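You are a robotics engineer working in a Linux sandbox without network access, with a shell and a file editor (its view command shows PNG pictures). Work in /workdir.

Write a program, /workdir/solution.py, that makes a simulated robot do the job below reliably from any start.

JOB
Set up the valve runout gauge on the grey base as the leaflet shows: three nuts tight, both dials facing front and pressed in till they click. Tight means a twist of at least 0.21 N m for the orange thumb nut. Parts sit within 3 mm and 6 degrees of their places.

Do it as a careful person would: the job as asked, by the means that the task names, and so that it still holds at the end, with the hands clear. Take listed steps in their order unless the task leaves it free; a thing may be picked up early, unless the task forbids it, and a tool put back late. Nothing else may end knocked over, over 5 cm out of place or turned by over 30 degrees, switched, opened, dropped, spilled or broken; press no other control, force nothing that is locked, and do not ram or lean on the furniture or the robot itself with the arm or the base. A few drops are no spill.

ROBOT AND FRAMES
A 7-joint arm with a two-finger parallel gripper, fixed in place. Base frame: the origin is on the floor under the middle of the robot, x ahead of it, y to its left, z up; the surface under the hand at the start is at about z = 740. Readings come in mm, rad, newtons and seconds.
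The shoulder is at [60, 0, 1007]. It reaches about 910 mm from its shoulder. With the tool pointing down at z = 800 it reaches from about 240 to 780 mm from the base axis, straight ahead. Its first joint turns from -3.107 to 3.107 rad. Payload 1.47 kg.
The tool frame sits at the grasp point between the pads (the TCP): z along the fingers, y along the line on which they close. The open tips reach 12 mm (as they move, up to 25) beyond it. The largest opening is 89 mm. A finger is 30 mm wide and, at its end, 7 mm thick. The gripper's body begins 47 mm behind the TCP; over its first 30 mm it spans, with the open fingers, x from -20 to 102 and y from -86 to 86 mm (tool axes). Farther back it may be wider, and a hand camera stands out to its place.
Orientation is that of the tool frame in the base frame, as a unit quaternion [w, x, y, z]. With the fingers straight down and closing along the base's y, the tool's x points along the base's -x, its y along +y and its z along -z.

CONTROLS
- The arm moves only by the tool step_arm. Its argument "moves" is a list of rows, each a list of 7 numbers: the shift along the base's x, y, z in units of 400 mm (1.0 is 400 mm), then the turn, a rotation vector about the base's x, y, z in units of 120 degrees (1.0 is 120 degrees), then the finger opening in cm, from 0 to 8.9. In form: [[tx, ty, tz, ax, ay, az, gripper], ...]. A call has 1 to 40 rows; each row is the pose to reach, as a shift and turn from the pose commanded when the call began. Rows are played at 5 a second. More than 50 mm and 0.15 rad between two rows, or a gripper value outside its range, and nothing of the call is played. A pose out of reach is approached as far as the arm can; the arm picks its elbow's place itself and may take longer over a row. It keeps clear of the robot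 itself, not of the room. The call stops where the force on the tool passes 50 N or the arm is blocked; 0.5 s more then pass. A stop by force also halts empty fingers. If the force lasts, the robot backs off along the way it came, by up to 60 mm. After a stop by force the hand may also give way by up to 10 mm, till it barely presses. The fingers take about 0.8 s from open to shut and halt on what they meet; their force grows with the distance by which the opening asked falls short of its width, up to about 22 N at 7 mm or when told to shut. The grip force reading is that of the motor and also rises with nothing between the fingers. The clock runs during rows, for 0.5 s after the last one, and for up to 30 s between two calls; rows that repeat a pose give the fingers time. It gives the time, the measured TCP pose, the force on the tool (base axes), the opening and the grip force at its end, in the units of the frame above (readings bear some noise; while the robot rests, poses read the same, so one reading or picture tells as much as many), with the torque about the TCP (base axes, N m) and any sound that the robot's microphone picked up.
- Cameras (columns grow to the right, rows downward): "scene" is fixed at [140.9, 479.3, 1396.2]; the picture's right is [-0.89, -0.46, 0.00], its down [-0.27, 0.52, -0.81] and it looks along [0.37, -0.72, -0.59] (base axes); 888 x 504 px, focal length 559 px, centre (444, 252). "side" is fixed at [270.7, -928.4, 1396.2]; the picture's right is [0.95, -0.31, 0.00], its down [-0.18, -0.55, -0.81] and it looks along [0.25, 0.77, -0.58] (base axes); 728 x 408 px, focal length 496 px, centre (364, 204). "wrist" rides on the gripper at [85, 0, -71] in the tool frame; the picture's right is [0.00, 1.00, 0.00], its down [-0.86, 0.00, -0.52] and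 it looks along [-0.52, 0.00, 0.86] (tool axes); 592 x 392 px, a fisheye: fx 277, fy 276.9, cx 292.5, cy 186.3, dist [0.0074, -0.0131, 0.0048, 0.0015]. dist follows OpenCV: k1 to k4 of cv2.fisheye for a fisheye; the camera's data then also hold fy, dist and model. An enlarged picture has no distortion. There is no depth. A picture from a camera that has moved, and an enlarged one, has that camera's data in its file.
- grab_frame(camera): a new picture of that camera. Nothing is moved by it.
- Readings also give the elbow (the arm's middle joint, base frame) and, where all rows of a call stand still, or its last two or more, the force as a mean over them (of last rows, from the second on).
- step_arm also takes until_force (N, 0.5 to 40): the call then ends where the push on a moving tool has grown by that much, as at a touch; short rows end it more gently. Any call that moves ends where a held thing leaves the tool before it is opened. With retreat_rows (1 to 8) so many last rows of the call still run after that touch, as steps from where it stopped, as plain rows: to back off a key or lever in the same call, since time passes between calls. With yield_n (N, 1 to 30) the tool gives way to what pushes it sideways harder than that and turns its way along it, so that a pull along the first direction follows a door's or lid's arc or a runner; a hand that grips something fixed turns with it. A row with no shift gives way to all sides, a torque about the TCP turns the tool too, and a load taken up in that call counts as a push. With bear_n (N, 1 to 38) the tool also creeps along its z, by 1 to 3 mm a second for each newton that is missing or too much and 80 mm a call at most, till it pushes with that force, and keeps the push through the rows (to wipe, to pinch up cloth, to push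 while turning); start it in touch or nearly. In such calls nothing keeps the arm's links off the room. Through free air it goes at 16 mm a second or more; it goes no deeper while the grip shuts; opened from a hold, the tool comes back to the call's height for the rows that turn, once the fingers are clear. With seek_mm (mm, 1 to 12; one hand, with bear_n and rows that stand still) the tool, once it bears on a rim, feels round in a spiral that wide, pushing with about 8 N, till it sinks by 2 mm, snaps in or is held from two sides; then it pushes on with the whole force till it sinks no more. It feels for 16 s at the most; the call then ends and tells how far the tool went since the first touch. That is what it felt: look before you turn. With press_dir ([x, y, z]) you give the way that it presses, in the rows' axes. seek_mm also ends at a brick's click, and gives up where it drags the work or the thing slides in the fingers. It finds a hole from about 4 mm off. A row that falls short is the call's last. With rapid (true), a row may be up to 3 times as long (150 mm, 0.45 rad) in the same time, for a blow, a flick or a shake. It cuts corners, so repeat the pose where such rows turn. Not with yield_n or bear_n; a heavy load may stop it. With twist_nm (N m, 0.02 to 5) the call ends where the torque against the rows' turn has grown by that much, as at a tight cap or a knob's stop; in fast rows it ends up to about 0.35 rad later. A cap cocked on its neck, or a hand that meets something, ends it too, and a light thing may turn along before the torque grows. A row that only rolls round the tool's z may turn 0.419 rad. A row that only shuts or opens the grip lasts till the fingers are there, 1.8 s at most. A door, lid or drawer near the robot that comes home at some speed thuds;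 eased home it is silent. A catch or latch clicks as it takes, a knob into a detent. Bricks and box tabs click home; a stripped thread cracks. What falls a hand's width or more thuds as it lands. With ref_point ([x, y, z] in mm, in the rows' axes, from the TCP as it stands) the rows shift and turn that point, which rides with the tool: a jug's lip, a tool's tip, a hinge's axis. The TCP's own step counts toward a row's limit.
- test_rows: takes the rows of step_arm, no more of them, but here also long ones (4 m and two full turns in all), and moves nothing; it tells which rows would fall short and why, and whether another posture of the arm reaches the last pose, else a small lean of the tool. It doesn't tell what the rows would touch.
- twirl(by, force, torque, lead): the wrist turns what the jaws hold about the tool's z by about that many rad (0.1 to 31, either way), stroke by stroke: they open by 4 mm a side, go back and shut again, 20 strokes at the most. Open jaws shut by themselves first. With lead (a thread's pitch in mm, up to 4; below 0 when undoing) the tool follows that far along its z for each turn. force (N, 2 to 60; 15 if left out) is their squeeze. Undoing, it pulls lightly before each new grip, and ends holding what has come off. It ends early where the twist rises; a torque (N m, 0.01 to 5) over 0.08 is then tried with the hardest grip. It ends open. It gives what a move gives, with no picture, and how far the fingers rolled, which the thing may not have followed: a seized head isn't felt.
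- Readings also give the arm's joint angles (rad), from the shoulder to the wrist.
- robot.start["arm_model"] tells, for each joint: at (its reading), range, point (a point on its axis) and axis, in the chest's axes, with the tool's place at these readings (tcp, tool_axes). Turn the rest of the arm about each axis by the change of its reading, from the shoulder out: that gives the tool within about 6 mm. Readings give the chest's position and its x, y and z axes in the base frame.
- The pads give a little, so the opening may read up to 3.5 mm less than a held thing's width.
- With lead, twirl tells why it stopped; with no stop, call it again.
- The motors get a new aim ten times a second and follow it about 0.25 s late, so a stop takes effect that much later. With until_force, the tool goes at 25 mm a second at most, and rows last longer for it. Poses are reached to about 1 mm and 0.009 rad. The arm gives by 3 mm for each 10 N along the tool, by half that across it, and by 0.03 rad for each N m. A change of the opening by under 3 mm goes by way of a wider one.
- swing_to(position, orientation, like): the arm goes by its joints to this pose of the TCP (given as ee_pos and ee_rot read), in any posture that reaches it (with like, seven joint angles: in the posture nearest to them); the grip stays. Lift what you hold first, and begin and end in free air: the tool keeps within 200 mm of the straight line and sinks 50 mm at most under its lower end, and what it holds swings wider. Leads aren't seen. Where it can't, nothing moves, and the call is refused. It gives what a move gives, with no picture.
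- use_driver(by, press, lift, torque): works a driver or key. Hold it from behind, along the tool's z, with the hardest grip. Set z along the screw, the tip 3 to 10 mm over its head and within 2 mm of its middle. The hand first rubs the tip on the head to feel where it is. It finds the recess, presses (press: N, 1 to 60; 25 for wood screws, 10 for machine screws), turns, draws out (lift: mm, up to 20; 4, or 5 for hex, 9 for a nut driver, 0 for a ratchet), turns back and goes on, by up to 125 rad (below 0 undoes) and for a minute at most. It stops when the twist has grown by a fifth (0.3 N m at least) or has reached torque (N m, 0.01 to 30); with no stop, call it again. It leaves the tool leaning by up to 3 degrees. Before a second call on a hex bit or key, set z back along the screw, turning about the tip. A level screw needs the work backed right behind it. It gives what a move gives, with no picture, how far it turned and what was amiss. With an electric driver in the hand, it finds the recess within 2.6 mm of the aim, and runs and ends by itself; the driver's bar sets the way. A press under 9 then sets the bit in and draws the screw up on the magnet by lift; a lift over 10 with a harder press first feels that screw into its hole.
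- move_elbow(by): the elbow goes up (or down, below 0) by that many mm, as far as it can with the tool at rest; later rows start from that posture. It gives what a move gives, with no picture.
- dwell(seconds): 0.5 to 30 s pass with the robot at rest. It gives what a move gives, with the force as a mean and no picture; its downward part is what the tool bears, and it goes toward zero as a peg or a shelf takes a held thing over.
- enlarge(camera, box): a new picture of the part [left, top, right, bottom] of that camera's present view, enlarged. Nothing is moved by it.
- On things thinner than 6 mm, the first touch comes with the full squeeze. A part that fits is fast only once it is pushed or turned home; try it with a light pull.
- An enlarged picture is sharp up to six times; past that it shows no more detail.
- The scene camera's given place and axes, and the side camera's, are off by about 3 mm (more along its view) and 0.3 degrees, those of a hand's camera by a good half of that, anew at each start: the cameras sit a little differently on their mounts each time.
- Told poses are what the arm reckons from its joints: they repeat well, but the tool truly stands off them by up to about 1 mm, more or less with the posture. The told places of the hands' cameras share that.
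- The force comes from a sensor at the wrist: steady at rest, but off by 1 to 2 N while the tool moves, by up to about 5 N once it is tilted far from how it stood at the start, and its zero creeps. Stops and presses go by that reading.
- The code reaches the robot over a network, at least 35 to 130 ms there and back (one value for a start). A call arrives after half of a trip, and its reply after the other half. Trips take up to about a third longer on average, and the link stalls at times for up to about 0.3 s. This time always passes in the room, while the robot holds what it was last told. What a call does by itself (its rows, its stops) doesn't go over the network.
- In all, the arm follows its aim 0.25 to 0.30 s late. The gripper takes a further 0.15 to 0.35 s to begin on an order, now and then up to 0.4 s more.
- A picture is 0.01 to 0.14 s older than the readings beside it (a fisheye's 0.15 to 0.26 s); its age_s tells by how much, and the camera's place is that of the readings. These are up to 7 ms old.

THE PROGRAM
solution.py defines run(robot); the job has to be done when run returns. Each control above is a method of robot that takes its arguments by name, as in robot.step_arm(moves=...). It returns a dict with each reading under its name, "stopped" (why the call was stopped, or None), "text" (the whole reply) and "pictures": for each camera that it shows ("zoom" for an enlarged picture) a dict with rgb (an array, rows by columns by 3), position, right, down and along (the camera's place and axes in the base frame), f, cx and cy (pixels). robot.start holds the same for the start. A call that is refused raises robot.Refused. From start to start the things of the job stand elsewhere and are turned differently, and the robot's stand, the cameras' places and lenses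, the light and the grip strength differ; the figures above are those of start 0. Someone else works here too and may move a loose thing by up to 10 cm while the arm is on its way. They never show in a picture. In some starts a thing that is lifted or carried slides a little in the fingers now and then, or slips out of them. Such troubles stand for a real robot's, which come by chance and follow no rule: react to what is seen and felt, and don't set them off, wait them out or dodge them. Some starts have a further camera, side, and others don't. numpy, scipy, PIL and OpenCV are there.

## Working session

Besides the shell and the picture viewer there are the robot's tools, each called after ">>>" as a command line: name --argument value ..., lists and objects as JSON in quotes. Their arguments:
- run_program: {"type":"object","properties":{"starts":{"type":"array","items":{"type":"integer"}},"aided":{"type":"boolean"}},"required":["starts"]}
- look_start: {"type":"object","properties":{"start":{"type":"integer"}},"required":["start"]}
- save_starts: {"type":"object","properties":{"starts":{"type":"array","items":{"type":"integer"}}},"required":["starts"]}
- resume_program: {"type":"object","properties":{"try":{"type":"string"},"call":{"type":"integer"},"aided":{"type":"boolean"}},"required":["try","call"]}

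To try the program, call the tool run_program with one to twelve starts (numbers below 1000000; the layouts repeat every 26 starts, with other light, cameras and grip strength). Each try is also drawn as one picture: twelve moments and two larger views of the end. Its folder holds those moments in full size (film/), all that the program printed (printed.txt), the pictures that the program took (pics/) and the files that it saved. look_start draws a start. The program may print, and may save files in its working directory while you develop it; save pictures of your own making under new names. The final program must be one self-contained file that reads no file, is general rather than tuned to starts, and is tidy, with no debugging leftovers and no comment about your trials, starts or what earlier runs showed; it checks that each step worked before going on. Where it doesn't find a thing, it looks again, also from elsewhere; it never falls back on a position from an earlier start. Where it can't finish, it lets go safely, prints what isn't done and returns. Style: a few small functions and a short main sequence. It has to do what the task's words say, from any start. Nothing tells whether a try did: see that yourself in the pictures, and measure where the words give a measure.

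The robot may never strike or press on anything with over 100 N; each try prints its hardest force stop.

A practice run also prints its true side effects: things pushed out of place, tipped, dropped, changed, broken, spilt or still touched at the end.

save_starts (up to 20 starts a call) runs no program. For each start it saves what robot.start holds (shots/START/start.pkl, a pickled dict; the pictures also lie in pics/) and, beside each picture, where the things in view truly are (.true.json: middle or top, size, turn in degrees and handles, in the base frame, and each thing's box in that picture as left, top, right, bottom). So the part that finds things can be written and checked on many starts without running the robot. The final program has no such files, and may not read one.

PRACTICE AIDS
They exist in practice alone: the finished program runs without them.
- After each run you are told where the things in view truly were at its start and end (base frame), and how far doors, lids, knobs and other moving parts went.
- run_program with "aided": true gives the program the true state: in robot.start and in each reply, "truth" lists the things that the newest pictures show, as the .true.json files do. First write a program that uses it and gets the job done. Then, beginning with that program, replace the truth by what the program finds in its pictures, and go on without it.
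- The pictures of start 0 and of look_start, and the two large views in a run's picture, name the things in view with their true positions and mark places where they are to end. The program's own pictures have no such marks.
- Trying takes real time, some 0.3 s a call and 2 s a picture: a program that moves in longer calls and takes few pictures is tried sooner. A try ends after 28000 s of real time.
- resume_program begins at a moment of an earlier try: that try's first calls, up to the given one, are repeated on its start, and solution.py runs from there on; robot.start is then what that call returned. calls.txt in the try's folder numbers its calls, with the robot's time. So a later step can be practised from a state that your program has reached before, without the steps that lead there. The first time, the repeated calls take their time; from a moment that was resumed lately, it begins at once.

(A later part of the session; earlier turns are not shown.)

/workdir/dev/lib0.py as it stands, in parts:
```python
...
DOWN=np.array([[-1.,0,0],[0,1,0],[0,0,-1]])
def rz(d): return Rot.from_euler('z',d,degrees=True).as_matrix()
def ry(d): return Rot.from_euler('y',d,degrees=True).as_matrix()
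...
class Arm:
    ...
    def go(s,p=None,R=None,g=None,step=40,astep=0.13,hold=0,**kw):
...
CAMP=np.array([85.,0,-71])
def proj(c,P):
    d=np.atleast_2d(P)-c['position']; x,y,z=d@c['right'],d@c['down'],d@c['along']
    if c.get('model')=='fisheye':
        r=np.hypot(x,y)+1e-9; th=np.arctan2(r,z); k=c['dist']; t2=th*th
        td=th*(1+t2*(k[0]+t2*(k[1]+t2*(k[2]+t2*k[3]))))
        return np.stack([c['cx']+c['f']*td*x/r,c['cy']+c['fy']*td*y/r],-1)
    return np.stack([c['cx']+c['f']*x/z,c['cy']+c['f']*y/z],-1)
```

>>> run_program --starts '[0]' --aided true

```text
start 0: the program ran to its end; ended at 3 s after 7 calls; force stops 0; side effects: none; picture: runs/003_start0/film.png
truly, at the start (base frame, mm): blue vee block middle [526.0, -251.0, 755.0], turned 14.0 degrees; blue vee block middle [597.0, 39.0, 755.0], turned -56.0 degrees; red end stop middle [450.0, 134.0, 759.0], turned 141.0 degrees; master valve middle [735.0, -9.0, 765.0], turned -97.0 degrees; yellow roller arm middle [503.0, -162.0, 751.0], turned -33.0 degrees; tall black spacer middle [828.0, -417.0, 773.0], turned 65.0 degrees; green dial arm middle [403.0, -201.0, 747.0], turned -47.0 degrees; short brass spacer middle [578.0, -369.0, 766.0], turned 35.0 degrees; green dial arm middle [660.0, 3.0, 747.0], turned -173.0 degrees; dial indicator middle [573.0, -311.0, 749.0], turned -142.0 degrees; dial indicator middle [419.0, -304.0, 749.0], turned -66.0 degrees; orange thumb nut middle [737.0, -376.0, 748.0], turned -145.0 degrees; orange thumb nut middle [619.0, -441.0, 748.0], turned 99.0 degrees; orange thumb nut middle [631.0, -538.0, 748.0], turned 80.0 degrees
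truly, at the end (base frame, mm): blue vee block middle [526.0, -251.0, 755.0], turned 14.0 degrees; blue vee block middle [597.0, 39.0, 755.0], turned -56.0 degrees; red end stop middle [450.0, 134.0, 759.0], turned 141.0 degrees; master valve middle [735.0, -9.0, 765.0], turned -97.0 degrees; yellow roller arm middle [503.0, -162.0, 751.0], turned -33.0 degrees; tall black spacer middle [828.0, -417.0, 773.0], turned 65.0 degrees; green dial arm middle [403.0, -201.0, 747.0], turned -47.0 degrees; short brass spacer middle [578.0, -369.0, 766.0], turned 35.0 degrees; green dial arm middle [660.0, 3.0, 747.0], turned -173.0 degrees; dial indicator middle [573.0, -311.0, 749.0], turned -142.0 degrees; dial indicator middle [419.0, -304.0, 749.0], turned -66.0 degrees; orange thumb nut middle [737.0, -376.0, 748.0], turned -145.0 degrees; orange thumb nut middle [619.0, -441.0, 748.0], turned 99.0 degrees; orange thumb nut middle [631.0, -538.0, 748.0], turned 80.0 degrees; leaflet middle [886.0, -145.0, 873.0], turned -90.0 degrees; valve rest middle [735.0, -6.0, 753.0], turned -97.0 degrees
t: 2.2
ee_pos: [599.4, -189.8, 1079.7]
ee_rot: [0.215, -0.001, 0.977, -0.001]
contact_force: [0.1, 0.0, -0.3]
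torque: [0.0, 0.0, 0.0]
finger_gap: 88.9
grip_force: 0.0
joint angles: [-0.628, 0.009, 0.239, 1.854, 0.202, 0.885, 2.655]
elbow: [111.1, -21.2, 1300.0]
joints allow a turn about the tool's z of: [0.349, -5.585]
chest position: [0.0, 0.0, 1007.0]
chest axes: [[1.0, 0.0, 0.0], [0.0, 1.0, 0.0], [0.0, 0.0, 1.0]]
dict_keys([])
taken
{'position': array([ 491.8, -189.6, 1108.4]), 'right': array([-8.0e-04,  1.0e+00, -2.9e-03]), 'down': array([0.5588, 0.0028, 0.8293]), 'along': array([ 0.8293, -0.0009, -0.5588]), 'f': 277.0, 'cx': 292.5, 'cy': 186.3, 'fy': 276.9, 'dist': array([ 0.0074, -0.0131,  0.0048,  0.0015]), 'model': 'fisheye', 'age_s': 0.231}
1.57 times; it has an f, cx and cy of its own
{'position': array([ 491.8, -189.6, 1108.3]), 'right': array([-7.0e-04,  1.0e+00, -3.1e-03]), 'down': array([0.5585, 0.0029, 0.8295]), 'along': array([ 0.8295, -0.0011, -0.5585]), 'f': 434.4, 'cx': 289.7, 'cy': 340.5, 'age_s': 0.208}
3.37 times; it has an f, cx and cy of its own
{'position': array([ 491.8, -189.6, 1108.1]), 'right': array([-6.0e-04,  1.0e+00, -3.3e-03]), 'down': array([0.5583, 0.003 , 0.8296]), 'along': array([ 0.8296, -0.0013, -0.5583]), 'f': 933.8, 'cx': 565.0, 'cy': 554.0, 'age_s': 0.218}
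3.33 times; it has an f, cx and cy of its own
{'position': array([ 491.8, -189.5, 1108. ]), 'right': array([-7.0e-04,  1.0e+00, -3.3e-03]), 'down': array([0.5583, 0.0031, 0.8296]), 'along': array([ 0.8296, -0.0013, -0.5583]), 'f': 923.6, 'cx': 8.5, 'cy': 552.9, 'age_s': 0.218}
3.54 times; it has an f, cx and cy of its own
{'position': array([ 491.8, -189.5, 1108. ]), 'right': array([-7.0e-04,  1.0e+00, -3.3e-03]), 'down': array([0.5584, 0.0031, 0.8296]), 'along': array([ 0.8296, -0.0013, -0.5584]), 'f': 980.4, 'cx': 564.6, 'cy': 240.5, 'age_s': 0.219}
3.50 times; it has an f, cx and cy of its own
{'position': array([ 491.8, -189.5, 1107.9]), 'right': array([-7.0e-04,  1.0e+00, -3.3e-03]), 'down': array([0.5585, 0.0031, 0.8295]), 'along': array([ 0.8295, -0.0013, -0.5585]), 'f': 970.6, 'cx': 9.0, 'cy': 240.6, 'age_s': 0.206}
```

```bash
cd /workdir; cat runs/002*/printed.txt | cut -c1-600; ls runs/002*/pics; cat runs/002*/calls.txt | cut -c1-300
```

```text
cat: 'runs/002*/printed.txt': No such file or directory
ls: cannot access 'runs/002*/pics': No such file or directory
cat: 'runs/002*/calls.txt': No such file or directory
```

```bash
cd /workdir; cat > dev/mont.py <<'E'
import sys,cv2,numpy as np
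out,cols=sys.argv[1],int(sys.argv[2]); fs=sys.argv[3:]
ims=[cv2.imread(f) for f in fs]
h,w=ims[0].shape[:2]
ims=[cv2.resize(i,(w,h)) for i in ims]
for i,f in zip(ims,fs): cv2.putText(i,f.split('/')[-1][:12],(3,14),0,0.5,(0,255,255),1)
while len(ims)%cols: ims.append(np.zeros_like(ims[0]))
cv2.imwrite(out,np.vstack([np.hstack(ims[i:i+cols]) for i in range(0,len(ims),cols)]))
E
cat runs/003*/calls.txt | cut -c1-200; python3 dev/mont.py /tmp/a.png 3 runs/003*/pics/00[1-9]*.png
```

```text
1 2.2 s step_arm
2 2.3 s grab_frame
3 2.4 s enlarge
4 2.5 s enlarge
5 2.6 s enlarge
6 2.7 s enlarge
7 2.8 s enlarge
```

View /tmp/a.png

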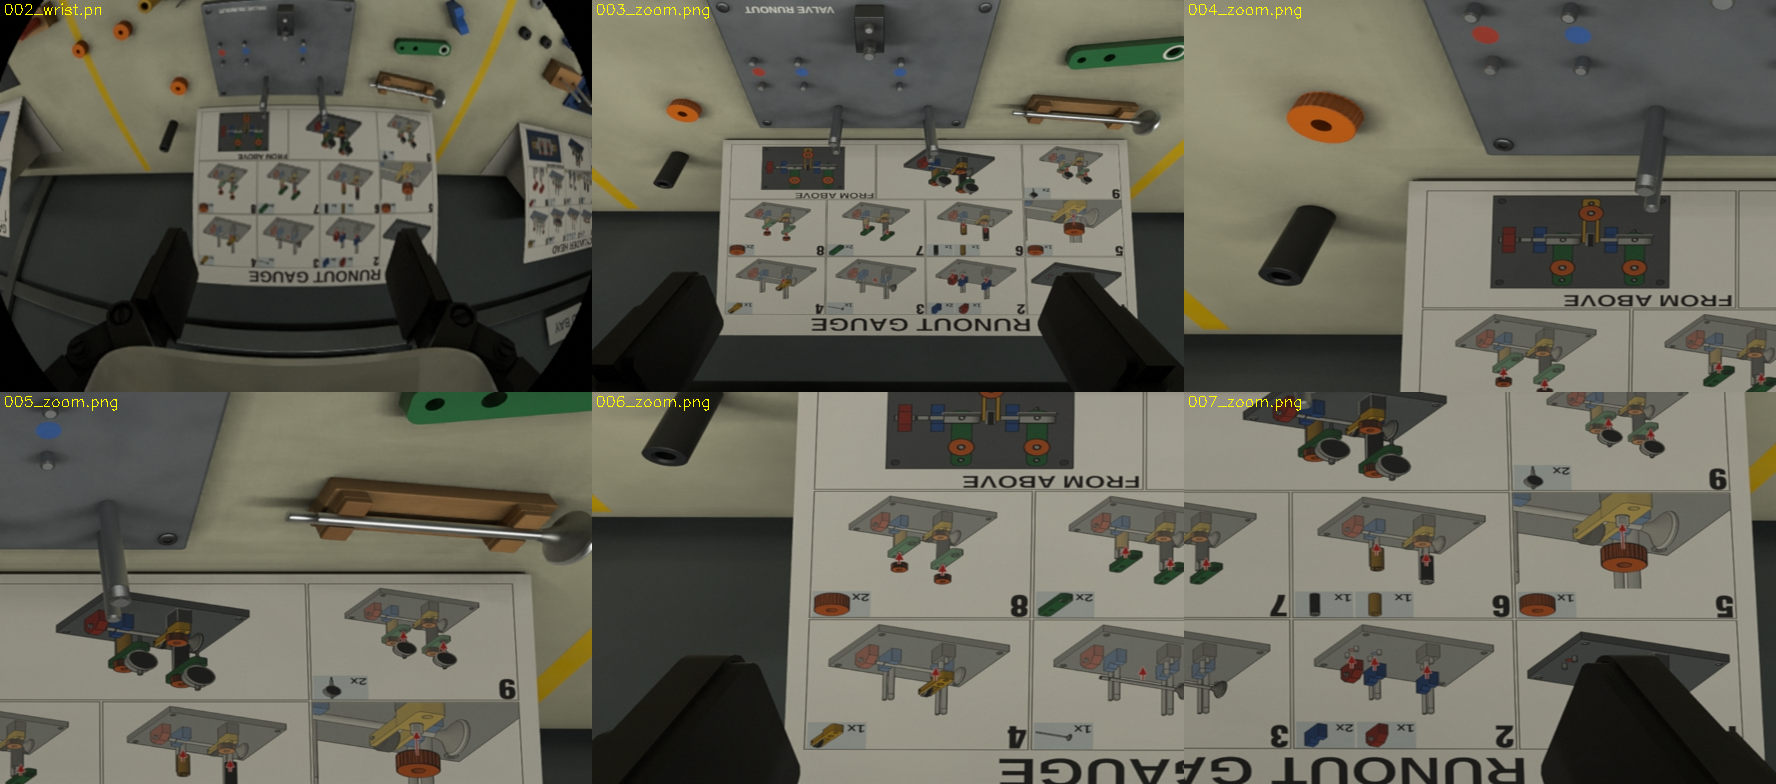

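```bash
cd /workdir; cat >> dev/lib0.py <<'E'
def zoom_at(robot,cam,P,half):
    u,v=proj(cam,np.array(P,float))[0]
    b=[max(0,u-half),max(0,v-half*0.662),min(592,u+half),min(392,v+half*0.662)]
    return robot.enlarge(camera='wrist',box=[int(round(x)) for x in b])
def cam_pose(P,dist,yaw,tilt):
    """tool pose so that the camera looks at P"""
    R=rz(yaw)@ry(-tilt)@DOWN
    along=R@np.array([-0.517,0,0.856])
    return np.array(P,float)-dist*along-R@CAMP,R
E
cat dev/lib0.py > solution.py; cat >> solution.py <<'E'
def run(robot):
    a=Arm(robot)
    r=a.go([700,-145,990],ry(-35)@DOWN,hold=3)
    c=robot.grab_frame(camera='wrist')['pictures']['wrist']
    for z,x in ((790,845),(865,882),(935,915)):
        for y in (-10,-100,-190,-280):
            zoom_at(robot,c,[x,y,z],50)
E
```

```text
(no output)
```

>>> run_program --starts '[0]' --aided true

```text
start 0: the program ran to its end; ended at 5 s after 14 calls; force stops 0; side effects: none; picture: runs/004_start0/film.png
truly, at the start (base frame, mm): blue vee block middle [526.0, -251.0, 755.0], turned 14.0 degrees; blue vee block middle [597.0, 39.0, 755.0], turned -56.0 degrees; red end stop middle [450.0, 134.0, 759.0], turned 141.0 degrees; master valve middle [735.0, -9.0, 765.0], turned -97.0 degrees; yellow roller arm middle [503.0, -162.0, 751.0], turned -33.0 degrees; tall black spacer middle [828.0, -417.0, 773.0], turned 65.0 degrees; green dial arm middle [403.0, -201.0, 747.0], turned -47.0 degrees; short brass spacer middle [578.0, -369.0, 766.0], turned 35.0 degrees; green dial arm middle [660.0, 3.0, 747.0], turned -173.0 degrees; dial indicator middle [573.0, -311.0, 749.0], turned -142.0 degrees; dial indicator middle [419.0, -304.0, 749.0], turned -66.0 degrees; orange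 thumb nut middle [737.0, -376.0, 748.0], turned -145.0 degrees; orange thumb nut middle [619.0, -441.0, 748.0], turned 99.0 degrees; orange thumb nut middle [631.0, -538.0, 748.0], turned 80.0 degrees
truly, at the end (base frame, mm): blue vee block middle [526.0, -251.0, 755.0], turned 14.0 degrees; blue vee block middle [597.0, 39.0, 755.0], turned -56.0 degrees; red end stop middle [450.0, 134.0, 759.0], turned 141.0 degrees; master valve middle [735.0, -9.0, 765.0], turned -97.0 degrees; yellow roller arm middle [503.0, -162.0, 751.0], turned -33.0 degrees; tall black spacer middle [828.0, -417.0, 773.0], turned 65.0 degrees; green dial arm middle [403.0, -201.0, 747.0], turned -47.0 degrees; short brass spacer middle [578.0, -369.0, 766.0], turned 35.0 degrees; green dial arm middle [660.0, 3.0, 747.0], turned -173.0 degrees; dial indicator middle [573.0, -311.0, 749.0], turned -142.0 degrees; dial indicator middle [419.0, -304.0, 749.0], turned -66.0 degrees; orange thumb nut middle [737.0, -376.0, 748.0], turned -145.0 degrees; orange thumb nut middle [619.0, -441.0, 748.0], turned 99.0 degrees; orange thumb nut middle [631.0, -538.0, 748.0], turned 80.0 degrees; leaflet middle [886.0, -145.0, 873.0], turned -90.0 degrees; valve rest middle [735.0, -6.0, 753.0], turned -97.0 degrees
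```

```bash
cd /workdir; d=$(ls -d runs/* | tail -1); python3 dev/mont.py /tmp/a.png 3 $(ls $d/pics/*zoom.png); python3 -c "
import cv2; i=cv2.imread('/tmp/a.png'); cv2.imwrite('/tmp/a.png',i[::-1,::-1])"
```

```text
(no output)
```

View /tmp/a.png

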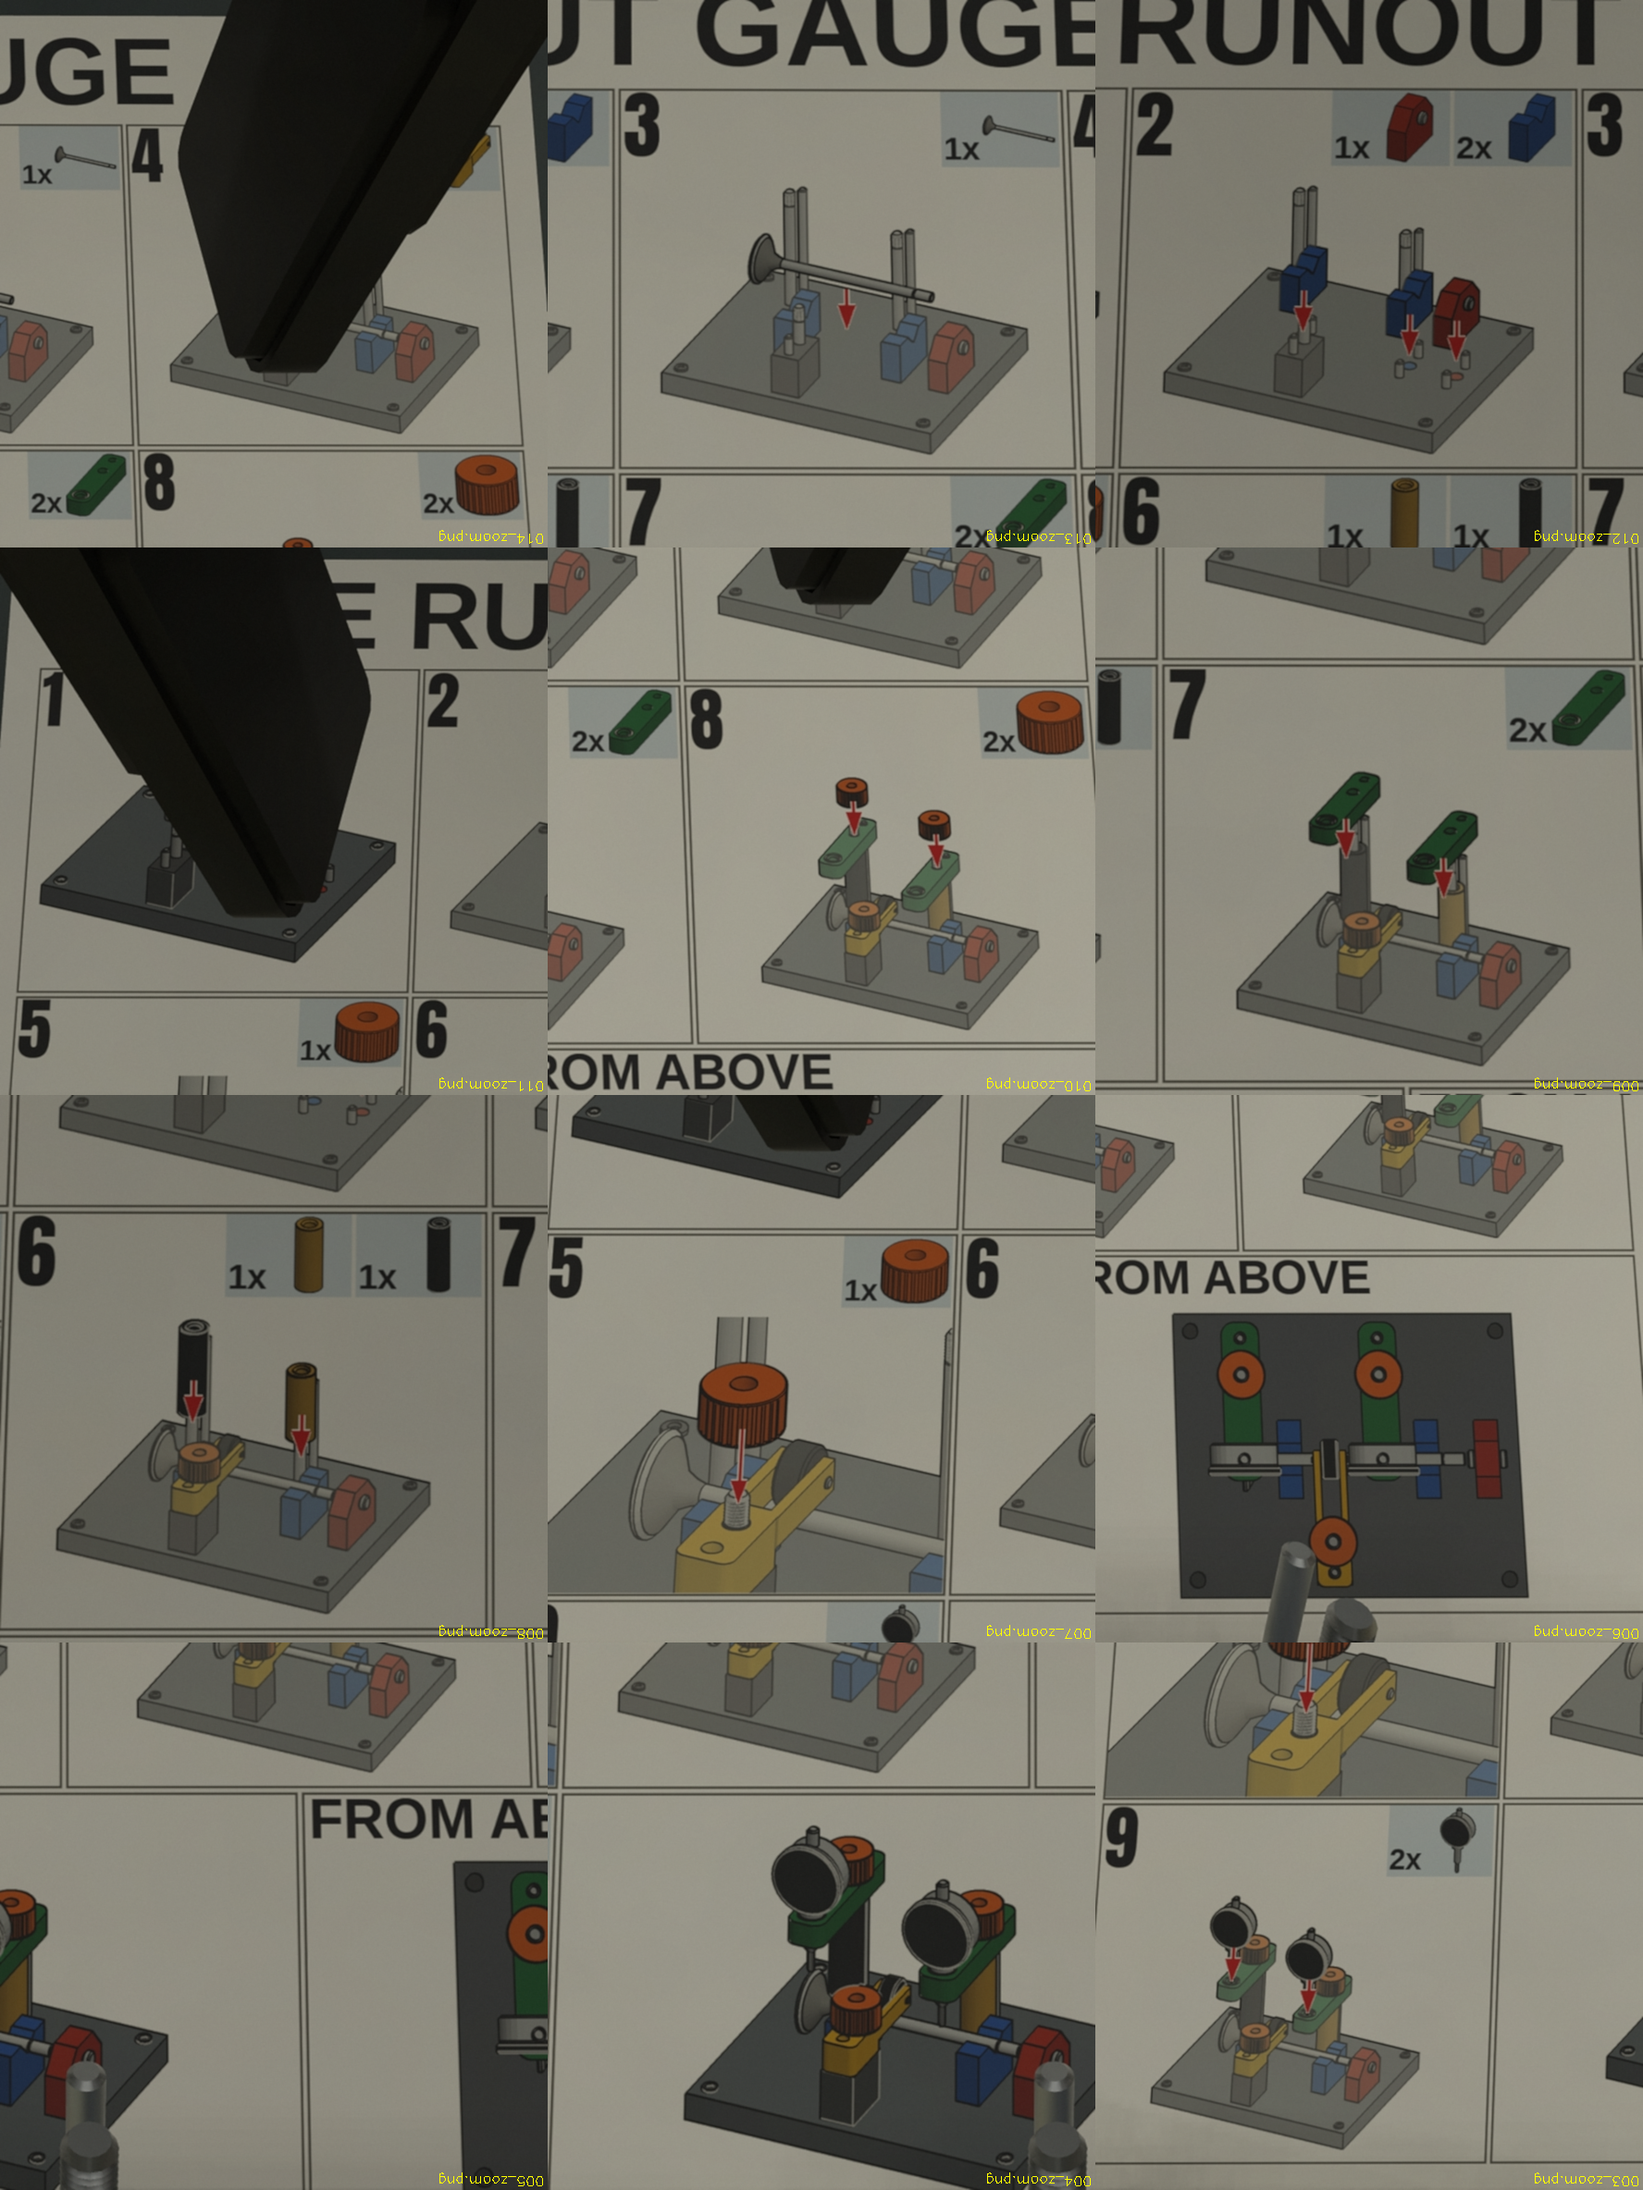

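```bash
cd /workdir
cat > dev/lib1.py <<'E'
import numpy as np, cv2, math
from scipy.spatial.transform import Rotation as Rot
DOWN=np.array([[-1.,0,0],[0,1,0],[0,0,-1]])
def rz(d): return Rot.from_euler('z',d,degrees=True).as_matrix()
def ry(d): return Rot.from_euler('y',d,degrees=True).as_matrix()
def rx(d): return Rot.from_euler('x',d,degrees=True).as_matrix()
def q2R(q): return Rot.from_quat([q[1],q[2],q[3],q[0]]).as_matrix()
SH=np.array([60,0,1007.])
def wrist(p,R):
    q=p-247*R[:,2]-SH; e=q-(q@R[:,2])*R[:,2]; e/=np.linalg.norm(e)
    return np.linalg.norm(q-76*e), math.atan2(-e@R[:,1],e@R[:,0])
class Arm:
    def __init__(s,robot):
        s.r=robot; s.take(robot.start); s.g=min(8.9,robot.start['finger_gap']/10)
    def take(s,r):
        s.last=r; s.p=np.array(r['ee_pos'],float); s.R=q2R(r['ee_rot']); s.q=np.array(r['joint angles']); return r
    def go(s,p=None,R=None,g=None,step=45,astep=0.14,hold=0,unwind=True,**kw):
        p=s.p if p is None else np.array(p,float); R=s.R if R is None else R; g=s.g if g is None else g
        dp=p-s.p; rv=Rot.from_matrix(R@s.R.T).as_rotvec()
        w=np.unwrap([wrist(s.p+dp*t,Rot.from_rotvec(rv*t).as_matrix()@s.R)[1] for t in np.linspace(0,1,12)])
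        end=w[-1]+2*np.pi*round((s.q[6]-w[0])/(2*np.pi))
        extra=-2*np.pi*np.sign(end) if abs(end)>np.pi+.05 and unwind else 0
        path=lambda t:Rot.from_rotvec(rv*t)*Rot.from_rotvec(s.R[:,2]*extra*t)
        ang=max((path(t+.05)*path(t).inv()).magnitude() for t in np.arange(0,1,.05))*20
        n=int(max(1,np.ceil(np.linalg.norm(dp)/step),np.ceil(ang/astep)))
        ts=[k/n for k in range(1,n+1)]+[1]*hold; t0=0
        for i in range(0,len(ts),40):
            rows=[[float(x) for x in list(dp*(t-t0)/400)+list((path(t)*path(t0).inv()).as_rotvec()/math.radians(120))+[g]] for t in ts[i:i+40]]
            t0=ts[i:i+40][-1]
            r=s.r.step_arm(moves=rows,**kw)
        s.take(r); s.g=g
        e=np.linalg.norm(s.p-p)
        print('go',np.round(p,1),'err',np.round(s.p-p,2),np.round(np.degrees(Rot.from_matrix(s.R@R.T).as_rotvec()),2),'q',s.q,'w',np.round(wrist(p,R),2),r['stopped'],r['contact_force'],r['finger_gap'])
        return r
CAMP=np.array([85.,0,-71])
def proj(c,P):
    d=np.atleast_2d(P)-c['position']; x,y,z=d@c['right'],d@c['down'],d@c['along']
    if c.get('model')=='fisheye':
        r=np.hypot(x,y)+1e-9; th=np.arctan2(r,z); k=c['dist']; t2=th*th
        td=th*(1+t2*(k[0]+t2*(k[1]+t2*(k[2]+t2*k[3]))))
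        return np.stack([c['cx']+c['f']*td*x/r,c['cy']+c['fy']*td*y/r],-1)
    return np.stack([c['cx']+c['f']*x/z,c['cy']+c['f']*y/z],-1)
def zoom_c(robot,half,v=186):
    return robot.enlarge(camera='wrist',box=[int(292-half),int(v-half*.662),int(292+half),int(v+half*.662)])
def cam_pose(P,dist,yaw,tilt):
    R=rz(yaw)@ry(-tilt)@DOWN
    along=R@np.array([-0.517,0,0.856])
    return np.array(P,float)-dist*along-R@CAMP,R
E
cat dev/lib1.py > solution.py; cat >> solution.py <<'E'
def run(robot):
    a=Arm(robot)
    def view(P,d,yaw,tilt,halves):
        p,R=cam_pose(P,d,yaw,tilt)
        a.go([a.p[0],a.p[1],max(a.p[2],960)])
        a.go([p[0],p[1],max(p[2],960)],R); a.go(p,R,hold=4)
        for h in halves: zoom_c(robot,h)
    B=[695,-165,780]
    for yaw,tilt in ((0,0),(0,25),(-50,10),(50,10),(0,-20)):
        view(B,260,yaw,tilt,[135])
    for P,yaw in (([526,-251,755],14),([450,134,759],141),([503,-162,751],-33),([403,-201,747],-47),([419,-304,749],-66),([573,-311,749],-52),([619,-441,748],0),([498,-420,765],0)):
        for dy,tilt in ((0,-25),(0,20),(90,10)):
            y=(yaw+dy+90)%180-90
            view(P,240 if tilt<15 else 290,y,tilt,[62])
    for yaw,tilt in ((-7,0),(-7,25),(60,10)):
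        view([735,-9,765],260,yaw,tilt,[85])
E
```

```text
(no output)
```

>>> run_program --starts '[0]'

```text
start 0: the program ran to its end; ended at 247 s after 128 calls; force stops 0; side effects: none; picture: runs/005_start0/film.png
truly, at the start (base frame, mm): blue vee block middle [526.0, -251.0, 755.0], turned 14.0 degrees; blue vee block middle [597.0, 39.0, 755.0], turned -56.0 degrees; red end stop middle [450.0, 134.0, 759.0], turned 141.0 degrees; master valve middle [735.0, -9.0, 765.0], turned -97.0 degrees; yellow roller arm middle [503.0, -162.0, 751.0], turned -33.0 degrees; tall black spacer middle [828.0, -417.0, 773.0], turned 65.0 degrees; green dial arm middle [403.0, -201.0, 747.0], turned -47.0 degrees; short brass spacer middle [578.0, -369.0, 766.0], turned 35.0 degrees; green dial arm middle [660.0, 3.0, 747.0], turned -173.0 degrees; dial indicator middle [573.0, -311.0, 749.0], turned -142.0 degrees; dial indicator middle [419.0, -304.0, 749.0], turned -66.0 degrees; orange thumb nut middle [737.0, -376.0, 748.0], turned -145.0 degrees; orange thumb nut middle [619.0, -441.0, 748.0], turned 99.0 degrees; orange thumb nut middle [631.0, -538.0, 748.0], turned 80.0 degrees
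truly, at the end (base frame, mm): blue vee block middle [526.0, -251.0, 755.0], turned 14.0 degrees; blue vee block middle [597.0, 39.0, 755.0], turned -56.0 degrees; red end stop middle [450.0, 134.0, 759.0], turned 141.0 degrees; master valve middle [735.0, -9.0, 765.0], turned -97.0 degrees; yellow roller arm middle [503.0, -162.0, 751.0], turned -33.0 degrees; tall black spacer middle [828.0, -417.0, 773.0], turned 65.0 degrees; green dial arm middle [403.0, -201.0, 747.0], turned -47.0 degrees; short brass spacer middle [578.0, -369.0, 766.0], turned 35.0 degrees; green dial arm middle [660.0, 3.0, 747.0], turned -173.0 degrees; dial indicator middle [573.0, -311.0, 749.0], turned -142.0 degrees; dial indicator middle [419.0, -304.0, 749.0], turned -66.0 degrees; orange thumb nut middle [737.0, -376.0, 748.0], turned -145.0 degrees; orange thumb nut middle [619.0, -441.0, 748.0], turned 99.0 degrees; orange thumb nut middle [631.0, -538.0, 748.0], turned 80.0 degrees; valve rest middle [735.0, -6.0, 753.0], turned -97.0 degrees; leaflet middle [886.0, -145.0, 873.0], turned -90.0 degrees
887  2.505] w [647.91   2.4 ] None [0.2, 0.0, 0.0] 88.9
go [ 519.7 -420.   960. ] err [ -1.1  -0.1 -45.4] [-0.22 -0.14  0.05] q [-0.646  1.145  0.08   0.412 -0.34   1.934  2.473] w [662.47   2.37] None [0.2, 0.0, -0.1] 88.9
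go [ 376.4 -420.   960. ] err [ 0.03  1.5  -0.8 ] [0.28 0.08 0.4 ] q [-1.293  0.075  0.272  2.046  0.365  0.878  1.899] w [439.75   2.16] None [0.1, 0.2, -0.2] 88.9
go [ 376.4 -420.   909.3] err [ 0.13 -0.7  -0.04] [-0.07 -0.04 -0.25] q [-1.274  0.141  0.265  2.117  0.387  0.733  1.861] w [422.64   2.13] None [0.0, 0.0, -0.2] 88.9
go [ 376.5 -420.7  960. ] err [ 0.3  0.3 -0.2] [0. 0. 0.] q [-1.267  0.073  0.246  2.047  0.367  0.867  1.904] w [439.72   2.16] None [-0.3, 0.1, -0.2] 88.9
go [ 498.  -358.2  960. ] err [-0.1  -0.83  0.7 ] [0.1  0.17 0.07] q [-1.216  0.311  0.658  1.763 -0.384  1.066 -1.986] w [500.82  -2.24] None [0.0, 0.0, -0.2] 88.9
go [ 498.  -358.2  890.6] err [-0.5   0.87 -0.71] [ 0.1  -0.18 -0.23] q [-1.187  0.384  0.607  1.874 -0.461  0.894 -1.909] w [479.09  -2.22] None [0.1, 0.2, -0.2] 88.9
go [ 497.5 -357.3  960. ] err [ 0.2 -0.4  0. ] [0. 0. 0.] q [-1.201  0.298  0.635  1.777 -0.367  1.051 -1.99 ] w [499.77  -2.23] None [0.1, -0.1, -0.3] 88.9
go [685.9  -3.  960. ] err [-1.05  0.68  0.  ] [0.   0.   0.23] q [-0.578  0.73   0.904  1.279 -0.562  1.389 -2.73 ] w [585.19  -3.02] None [0.1, 0.4, -0.2] 88.9
go [685.9  -3.  916.6] err [ 1.15 -0.42  0.14] [-0.01 -0.11  0.12] q [-0.588  0.761  0.88   1.358 -0.588  1.29  -2.71 ] w [571.81  -3.02] None [0.2, 0.1, 0.0] 88.9
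go [687.1  -3.4 960. ] err [-0.5 -0.5 -0.3] [0. 0. 0.] q [-0.586  0.744  0.923  1.271 -0.579  1.396 -2.723] w [585.76  -3.03] None [0.2, 0.1, -0.2] 88.9
go [627.    4.3 960. ] err [ 0.33 -0.16 -0.1 ] [ 0.01  0.24 -0.4 ] q [-1.14   0.211  1.194  2.114 -0.485  0.564 -2.646] w [420.46  -2.99] None [-0.1, 0.2, -0.1] 88.9
go [627.    4.3 881.5] err [0.03 0.84 0.13] [-0.01  0.02  0.19] q [-0.901  0.358  0.918  2.164 -0.808  0.421 -2.407] w [400.2   -2.98] None [0.0, 0.1, -0.2] 88.9
go [627.    5.1 960. ] err [-0.3  0.   0.6] [-0.01 -0.14 -0.01] q [-1.162  0.209  1.216  2.119 -0.485  0.557 -2.655] w [420.54  -3.  ] None [0.2, 0.0, -0.2] 88.9
go [697.5 -73.9 960. ] err [0.59 0.04 0.  ] [ 0.06  0.24 -0.1 ] q [-0.307  0.571  0.194  1.307  0.063  1.21   1.929] w [582.51   1.96] None [0.0, 0.1, -0.3] 88.9
go [697.5 -73.9 905.7] err [-0.41 -0.96 -0.48] [-0.07 -0.25  0.11] q [-0.337  0.599  0.227  1.429  0.04   1.058  1.92 ] w [567.     1.95] None [0.0, 0.3, -0.1] 88.9
```

```bash
cd /workdir; head -24 runs/005*/printed.txt | cut -c1-200; python3 dev/mont.py /tmp/a.png 3 $(ls runs/005*/pics/*zoom.png | head -5);  python3 dev/mont.py /tmp/b.png 3 $(ls runs/005*/pics/*zoom.png | tail -n +6 | head -12); python3 dev/mont.py /tmp/c.png 3 $(ls runs/005*/pics/*zoom.png | tail -n +18)
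```

```text
go [ 384.   -78.1 1104.8] err [ 0.  -0.1  0. ] [0. 0. 0.] q [-0.606 -0.503  0.269  2.098  0.127  1.532  2.768] w [430.21   2.91] None [-0.1, 0.0, -0.1] 88.9
go [ 645.6 -165.   960. ] err [-0.28 -0.1   1.3 ] [0. 0. 0.] q [-0.515  0.503  0.323  1.403 -0.161  1.262  2.96 ] w [568.71   2.87] None [0.0, 0.1, 0.0] 88.9
go [ 645.6 -165.   931.6] err [-0.38  0.2  -1.96] [0. 0. 0.] q [-0.51   0.518  0.309  1.47  -0.164  1.18   2.964] w [559.34   2.87] None [0.1, 0.0, 0.1] 88.9
go [ 645.2 -164.8  960. ] err [0.6 0.4 0.9] [0.   0.   0.11] q [-0.501  0.501  0.305  1.405 -0.152  1.258  2.957] w [568.32   2.87] None [-0.1, -0.1, 0.0] 88.9
go [ 586.2 -165.   960. ] err [ 0.44 -0.8   0.2 ] [-0.14  0.04  0.09] q [-0.686  0.04   0.354  2.171  0.246  0.532  2.616] w [410.27   2.8 ] None [-0.1, 0.4, -0.3] 88.9
go [ 586.2 -165.   896.5] err [-0.06  0.6  -0.47] [ 0.19  0.04 -0.31] q [-0.663  0.15   0.347  2.246  0.257  0.349  2.594] w [392.06   2.78] None [-0.2, 0.2, -0.2] 88.9
go [ 586.1 -164.4  960. ] err [-0.8 -0.4 -0.8] [0. 0. 0.] q [-0.66   0.037  0.328  2.178  0.255  0.531  2.62 ] w [410.23   2.8 ] None [-0.2, 0.0, -0.3] 88.9
go [ 646.8 -107.6  960. ] err [ 0.5  -0.14  0.3 ] [0.07 0.23 0.25] q [-0.874  0.494  0.911  1.637 -0.571  1.126 -2.087] w [523.15  -2.43] None [0.1, 0.4, -0.1] 88.9
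go [ 646.8 -107.6  920.7] err [0.4  0.86 0.52] [-0.26 -0.27 -0.14] q [-0.86   0.522  0.873  1.71  -0.618  1.028 -2.037] w [510.48  -2.43] None [0.0, 0.2, -0.2] 88.9
go [ 647.2 -106.7  960. ] err [-0.3 -1.7  0. ] [-0.05 -0.1   0.  ] q [-0.871  0.48   0.897  1.651 -0.567  1.108 -2.08 ] w [522.12  -2.43] None [0.0, -0.5, 0.3] 88.9
go [ 646.8 -222.4  960. ] err [0.4  1.74 0.4 ] [-0.19 -0.1   0.13] q [-0.572  0.518  0.213  1.391  0.063  1.189  1.854] w [572.16   1.89] None [0.0, 0.4, -0.1] 88.9
go [ 646.8 -222.4  920.7] err [-0.4  -0.96 -0.38] [ 0.18  0.21 -0.09] q [-0.574  0.55   0.202  1.456  0.072  1.101  1.836] w [560.18   1.88] None [-0.1, 0.1, -0.1] 88.9
go [ 646.4 -223.4  960. ] err [ 0.2  0.9 -0.1] [0. 0. 0.] q [-0.565  0.524  0.197  1.379  0.075  1.201  1.847] w [573.32   1.89] None [0.1, 0.0, 0.2] 88.9
go [ 700.4 -165.   960. ] err [-19.9 -21.1  -0.3] [  4.82 -10.04  17.4 ] q [-0.279  1.037  0.024  0.454 -0.065  1.819  2.55 ] w [703.92   2.88] None [0.0, 0.0, -0.1] 88.9
go [ 700.4 -165.   939.3] err [-20.2  -20.8   19.58] [ 4.65 -9.7  17.08] q [-0.276  1.052  0.021  0.426 -0.065  1.834  2.559] w [698.02   2.88] None [0.1, 0.0, -0.1] 88.9
go [ 680.2 -185.8  960. ] err [0.  0.1 0.4] [ 0.13 -0.1  -0.01] q [-0.276  1.054  0.021  0.422 -0.065  1.838  2.557] w [649.29   2.54] None [0.0, 0.0, -0.1] 88.9
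go [ 546.8 -245.8  960. ] err [-0.36  0.02 -0.1 ] [-0.01 -0.32  0.14] q [-0.295  0.578 -0.091  1.257 -0.201  1.662  2.534] w [592.25   2.41] None [-0.1, 0.0, 0.1] 88.9
go [ 546.8 -245.8  893.4] err [ 0.14  0.52 -0.16] [-0.12  0.59  0.13] q [-0.318  0.628 -0.056  1.365 -0.218  1.522  2.578] w [573.07   2.44] None [0.1, 0.1, 0.2] 88.9
go [ 546.9 -245.3  960. ] err [0.1 0.2 0.2] [ 0.1  -0.1  -0.13] q [-0.305  0.595 -0.072  1.23  -0.213  1.684  2.539] w [594.    2.4] None [0.5, 0.0, -0.3] 88.9
go [ 408.  -280.4  960. ] err [ 0.72 -0.07 -0.5 ] [-0.23 -0.11 -0.04] q [-0.552 -0.19  -0.236  2.332  0.342  0.838  1.901] w [369.11   2.16] None [-0.1, -0.3, -0.2] 88.9
go [ 408.  -280.4  899.3] err [-0.98 -0.57  0.76] [ 0.11  0.18 -0.21] q [-0.532 -0.093 -0.248  2.41   0.44   0.684  1.796] w [345.19   2.12] None [-0.1, 0.1, -0.2] 88.9
go [ 407. -281.  960.] err [ 0.   0.3 -0.2] [-0.11 -0.01 -0.02] q [-0.55  -0.192 -0.239  2.332  0.339  0.843  1.906] w [369.56   2.16] None [0.0, 0.2, -0.5] 88.9
go [ 511. -191.  960.] err [0.86 0.11 0.  ] [ 0.06 -0.23  0.12] q [-0.08   0.005 -0.264  2.087 -0.175  0.955 -2.068] w [432.99  -2.19] None [-0.2, 0.1, -0.1] 88.9
go [ 511.  -191.   880.6] err [-0.54 -0.09 -0.01] [-0.29 -0.11  0.12] q [-0.091  0.113 -0.265  2.204 -0.176  0.733 -2.042] w [404.75  -2.17] None [-0.2, 0.0, -0.1] 88.9
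```

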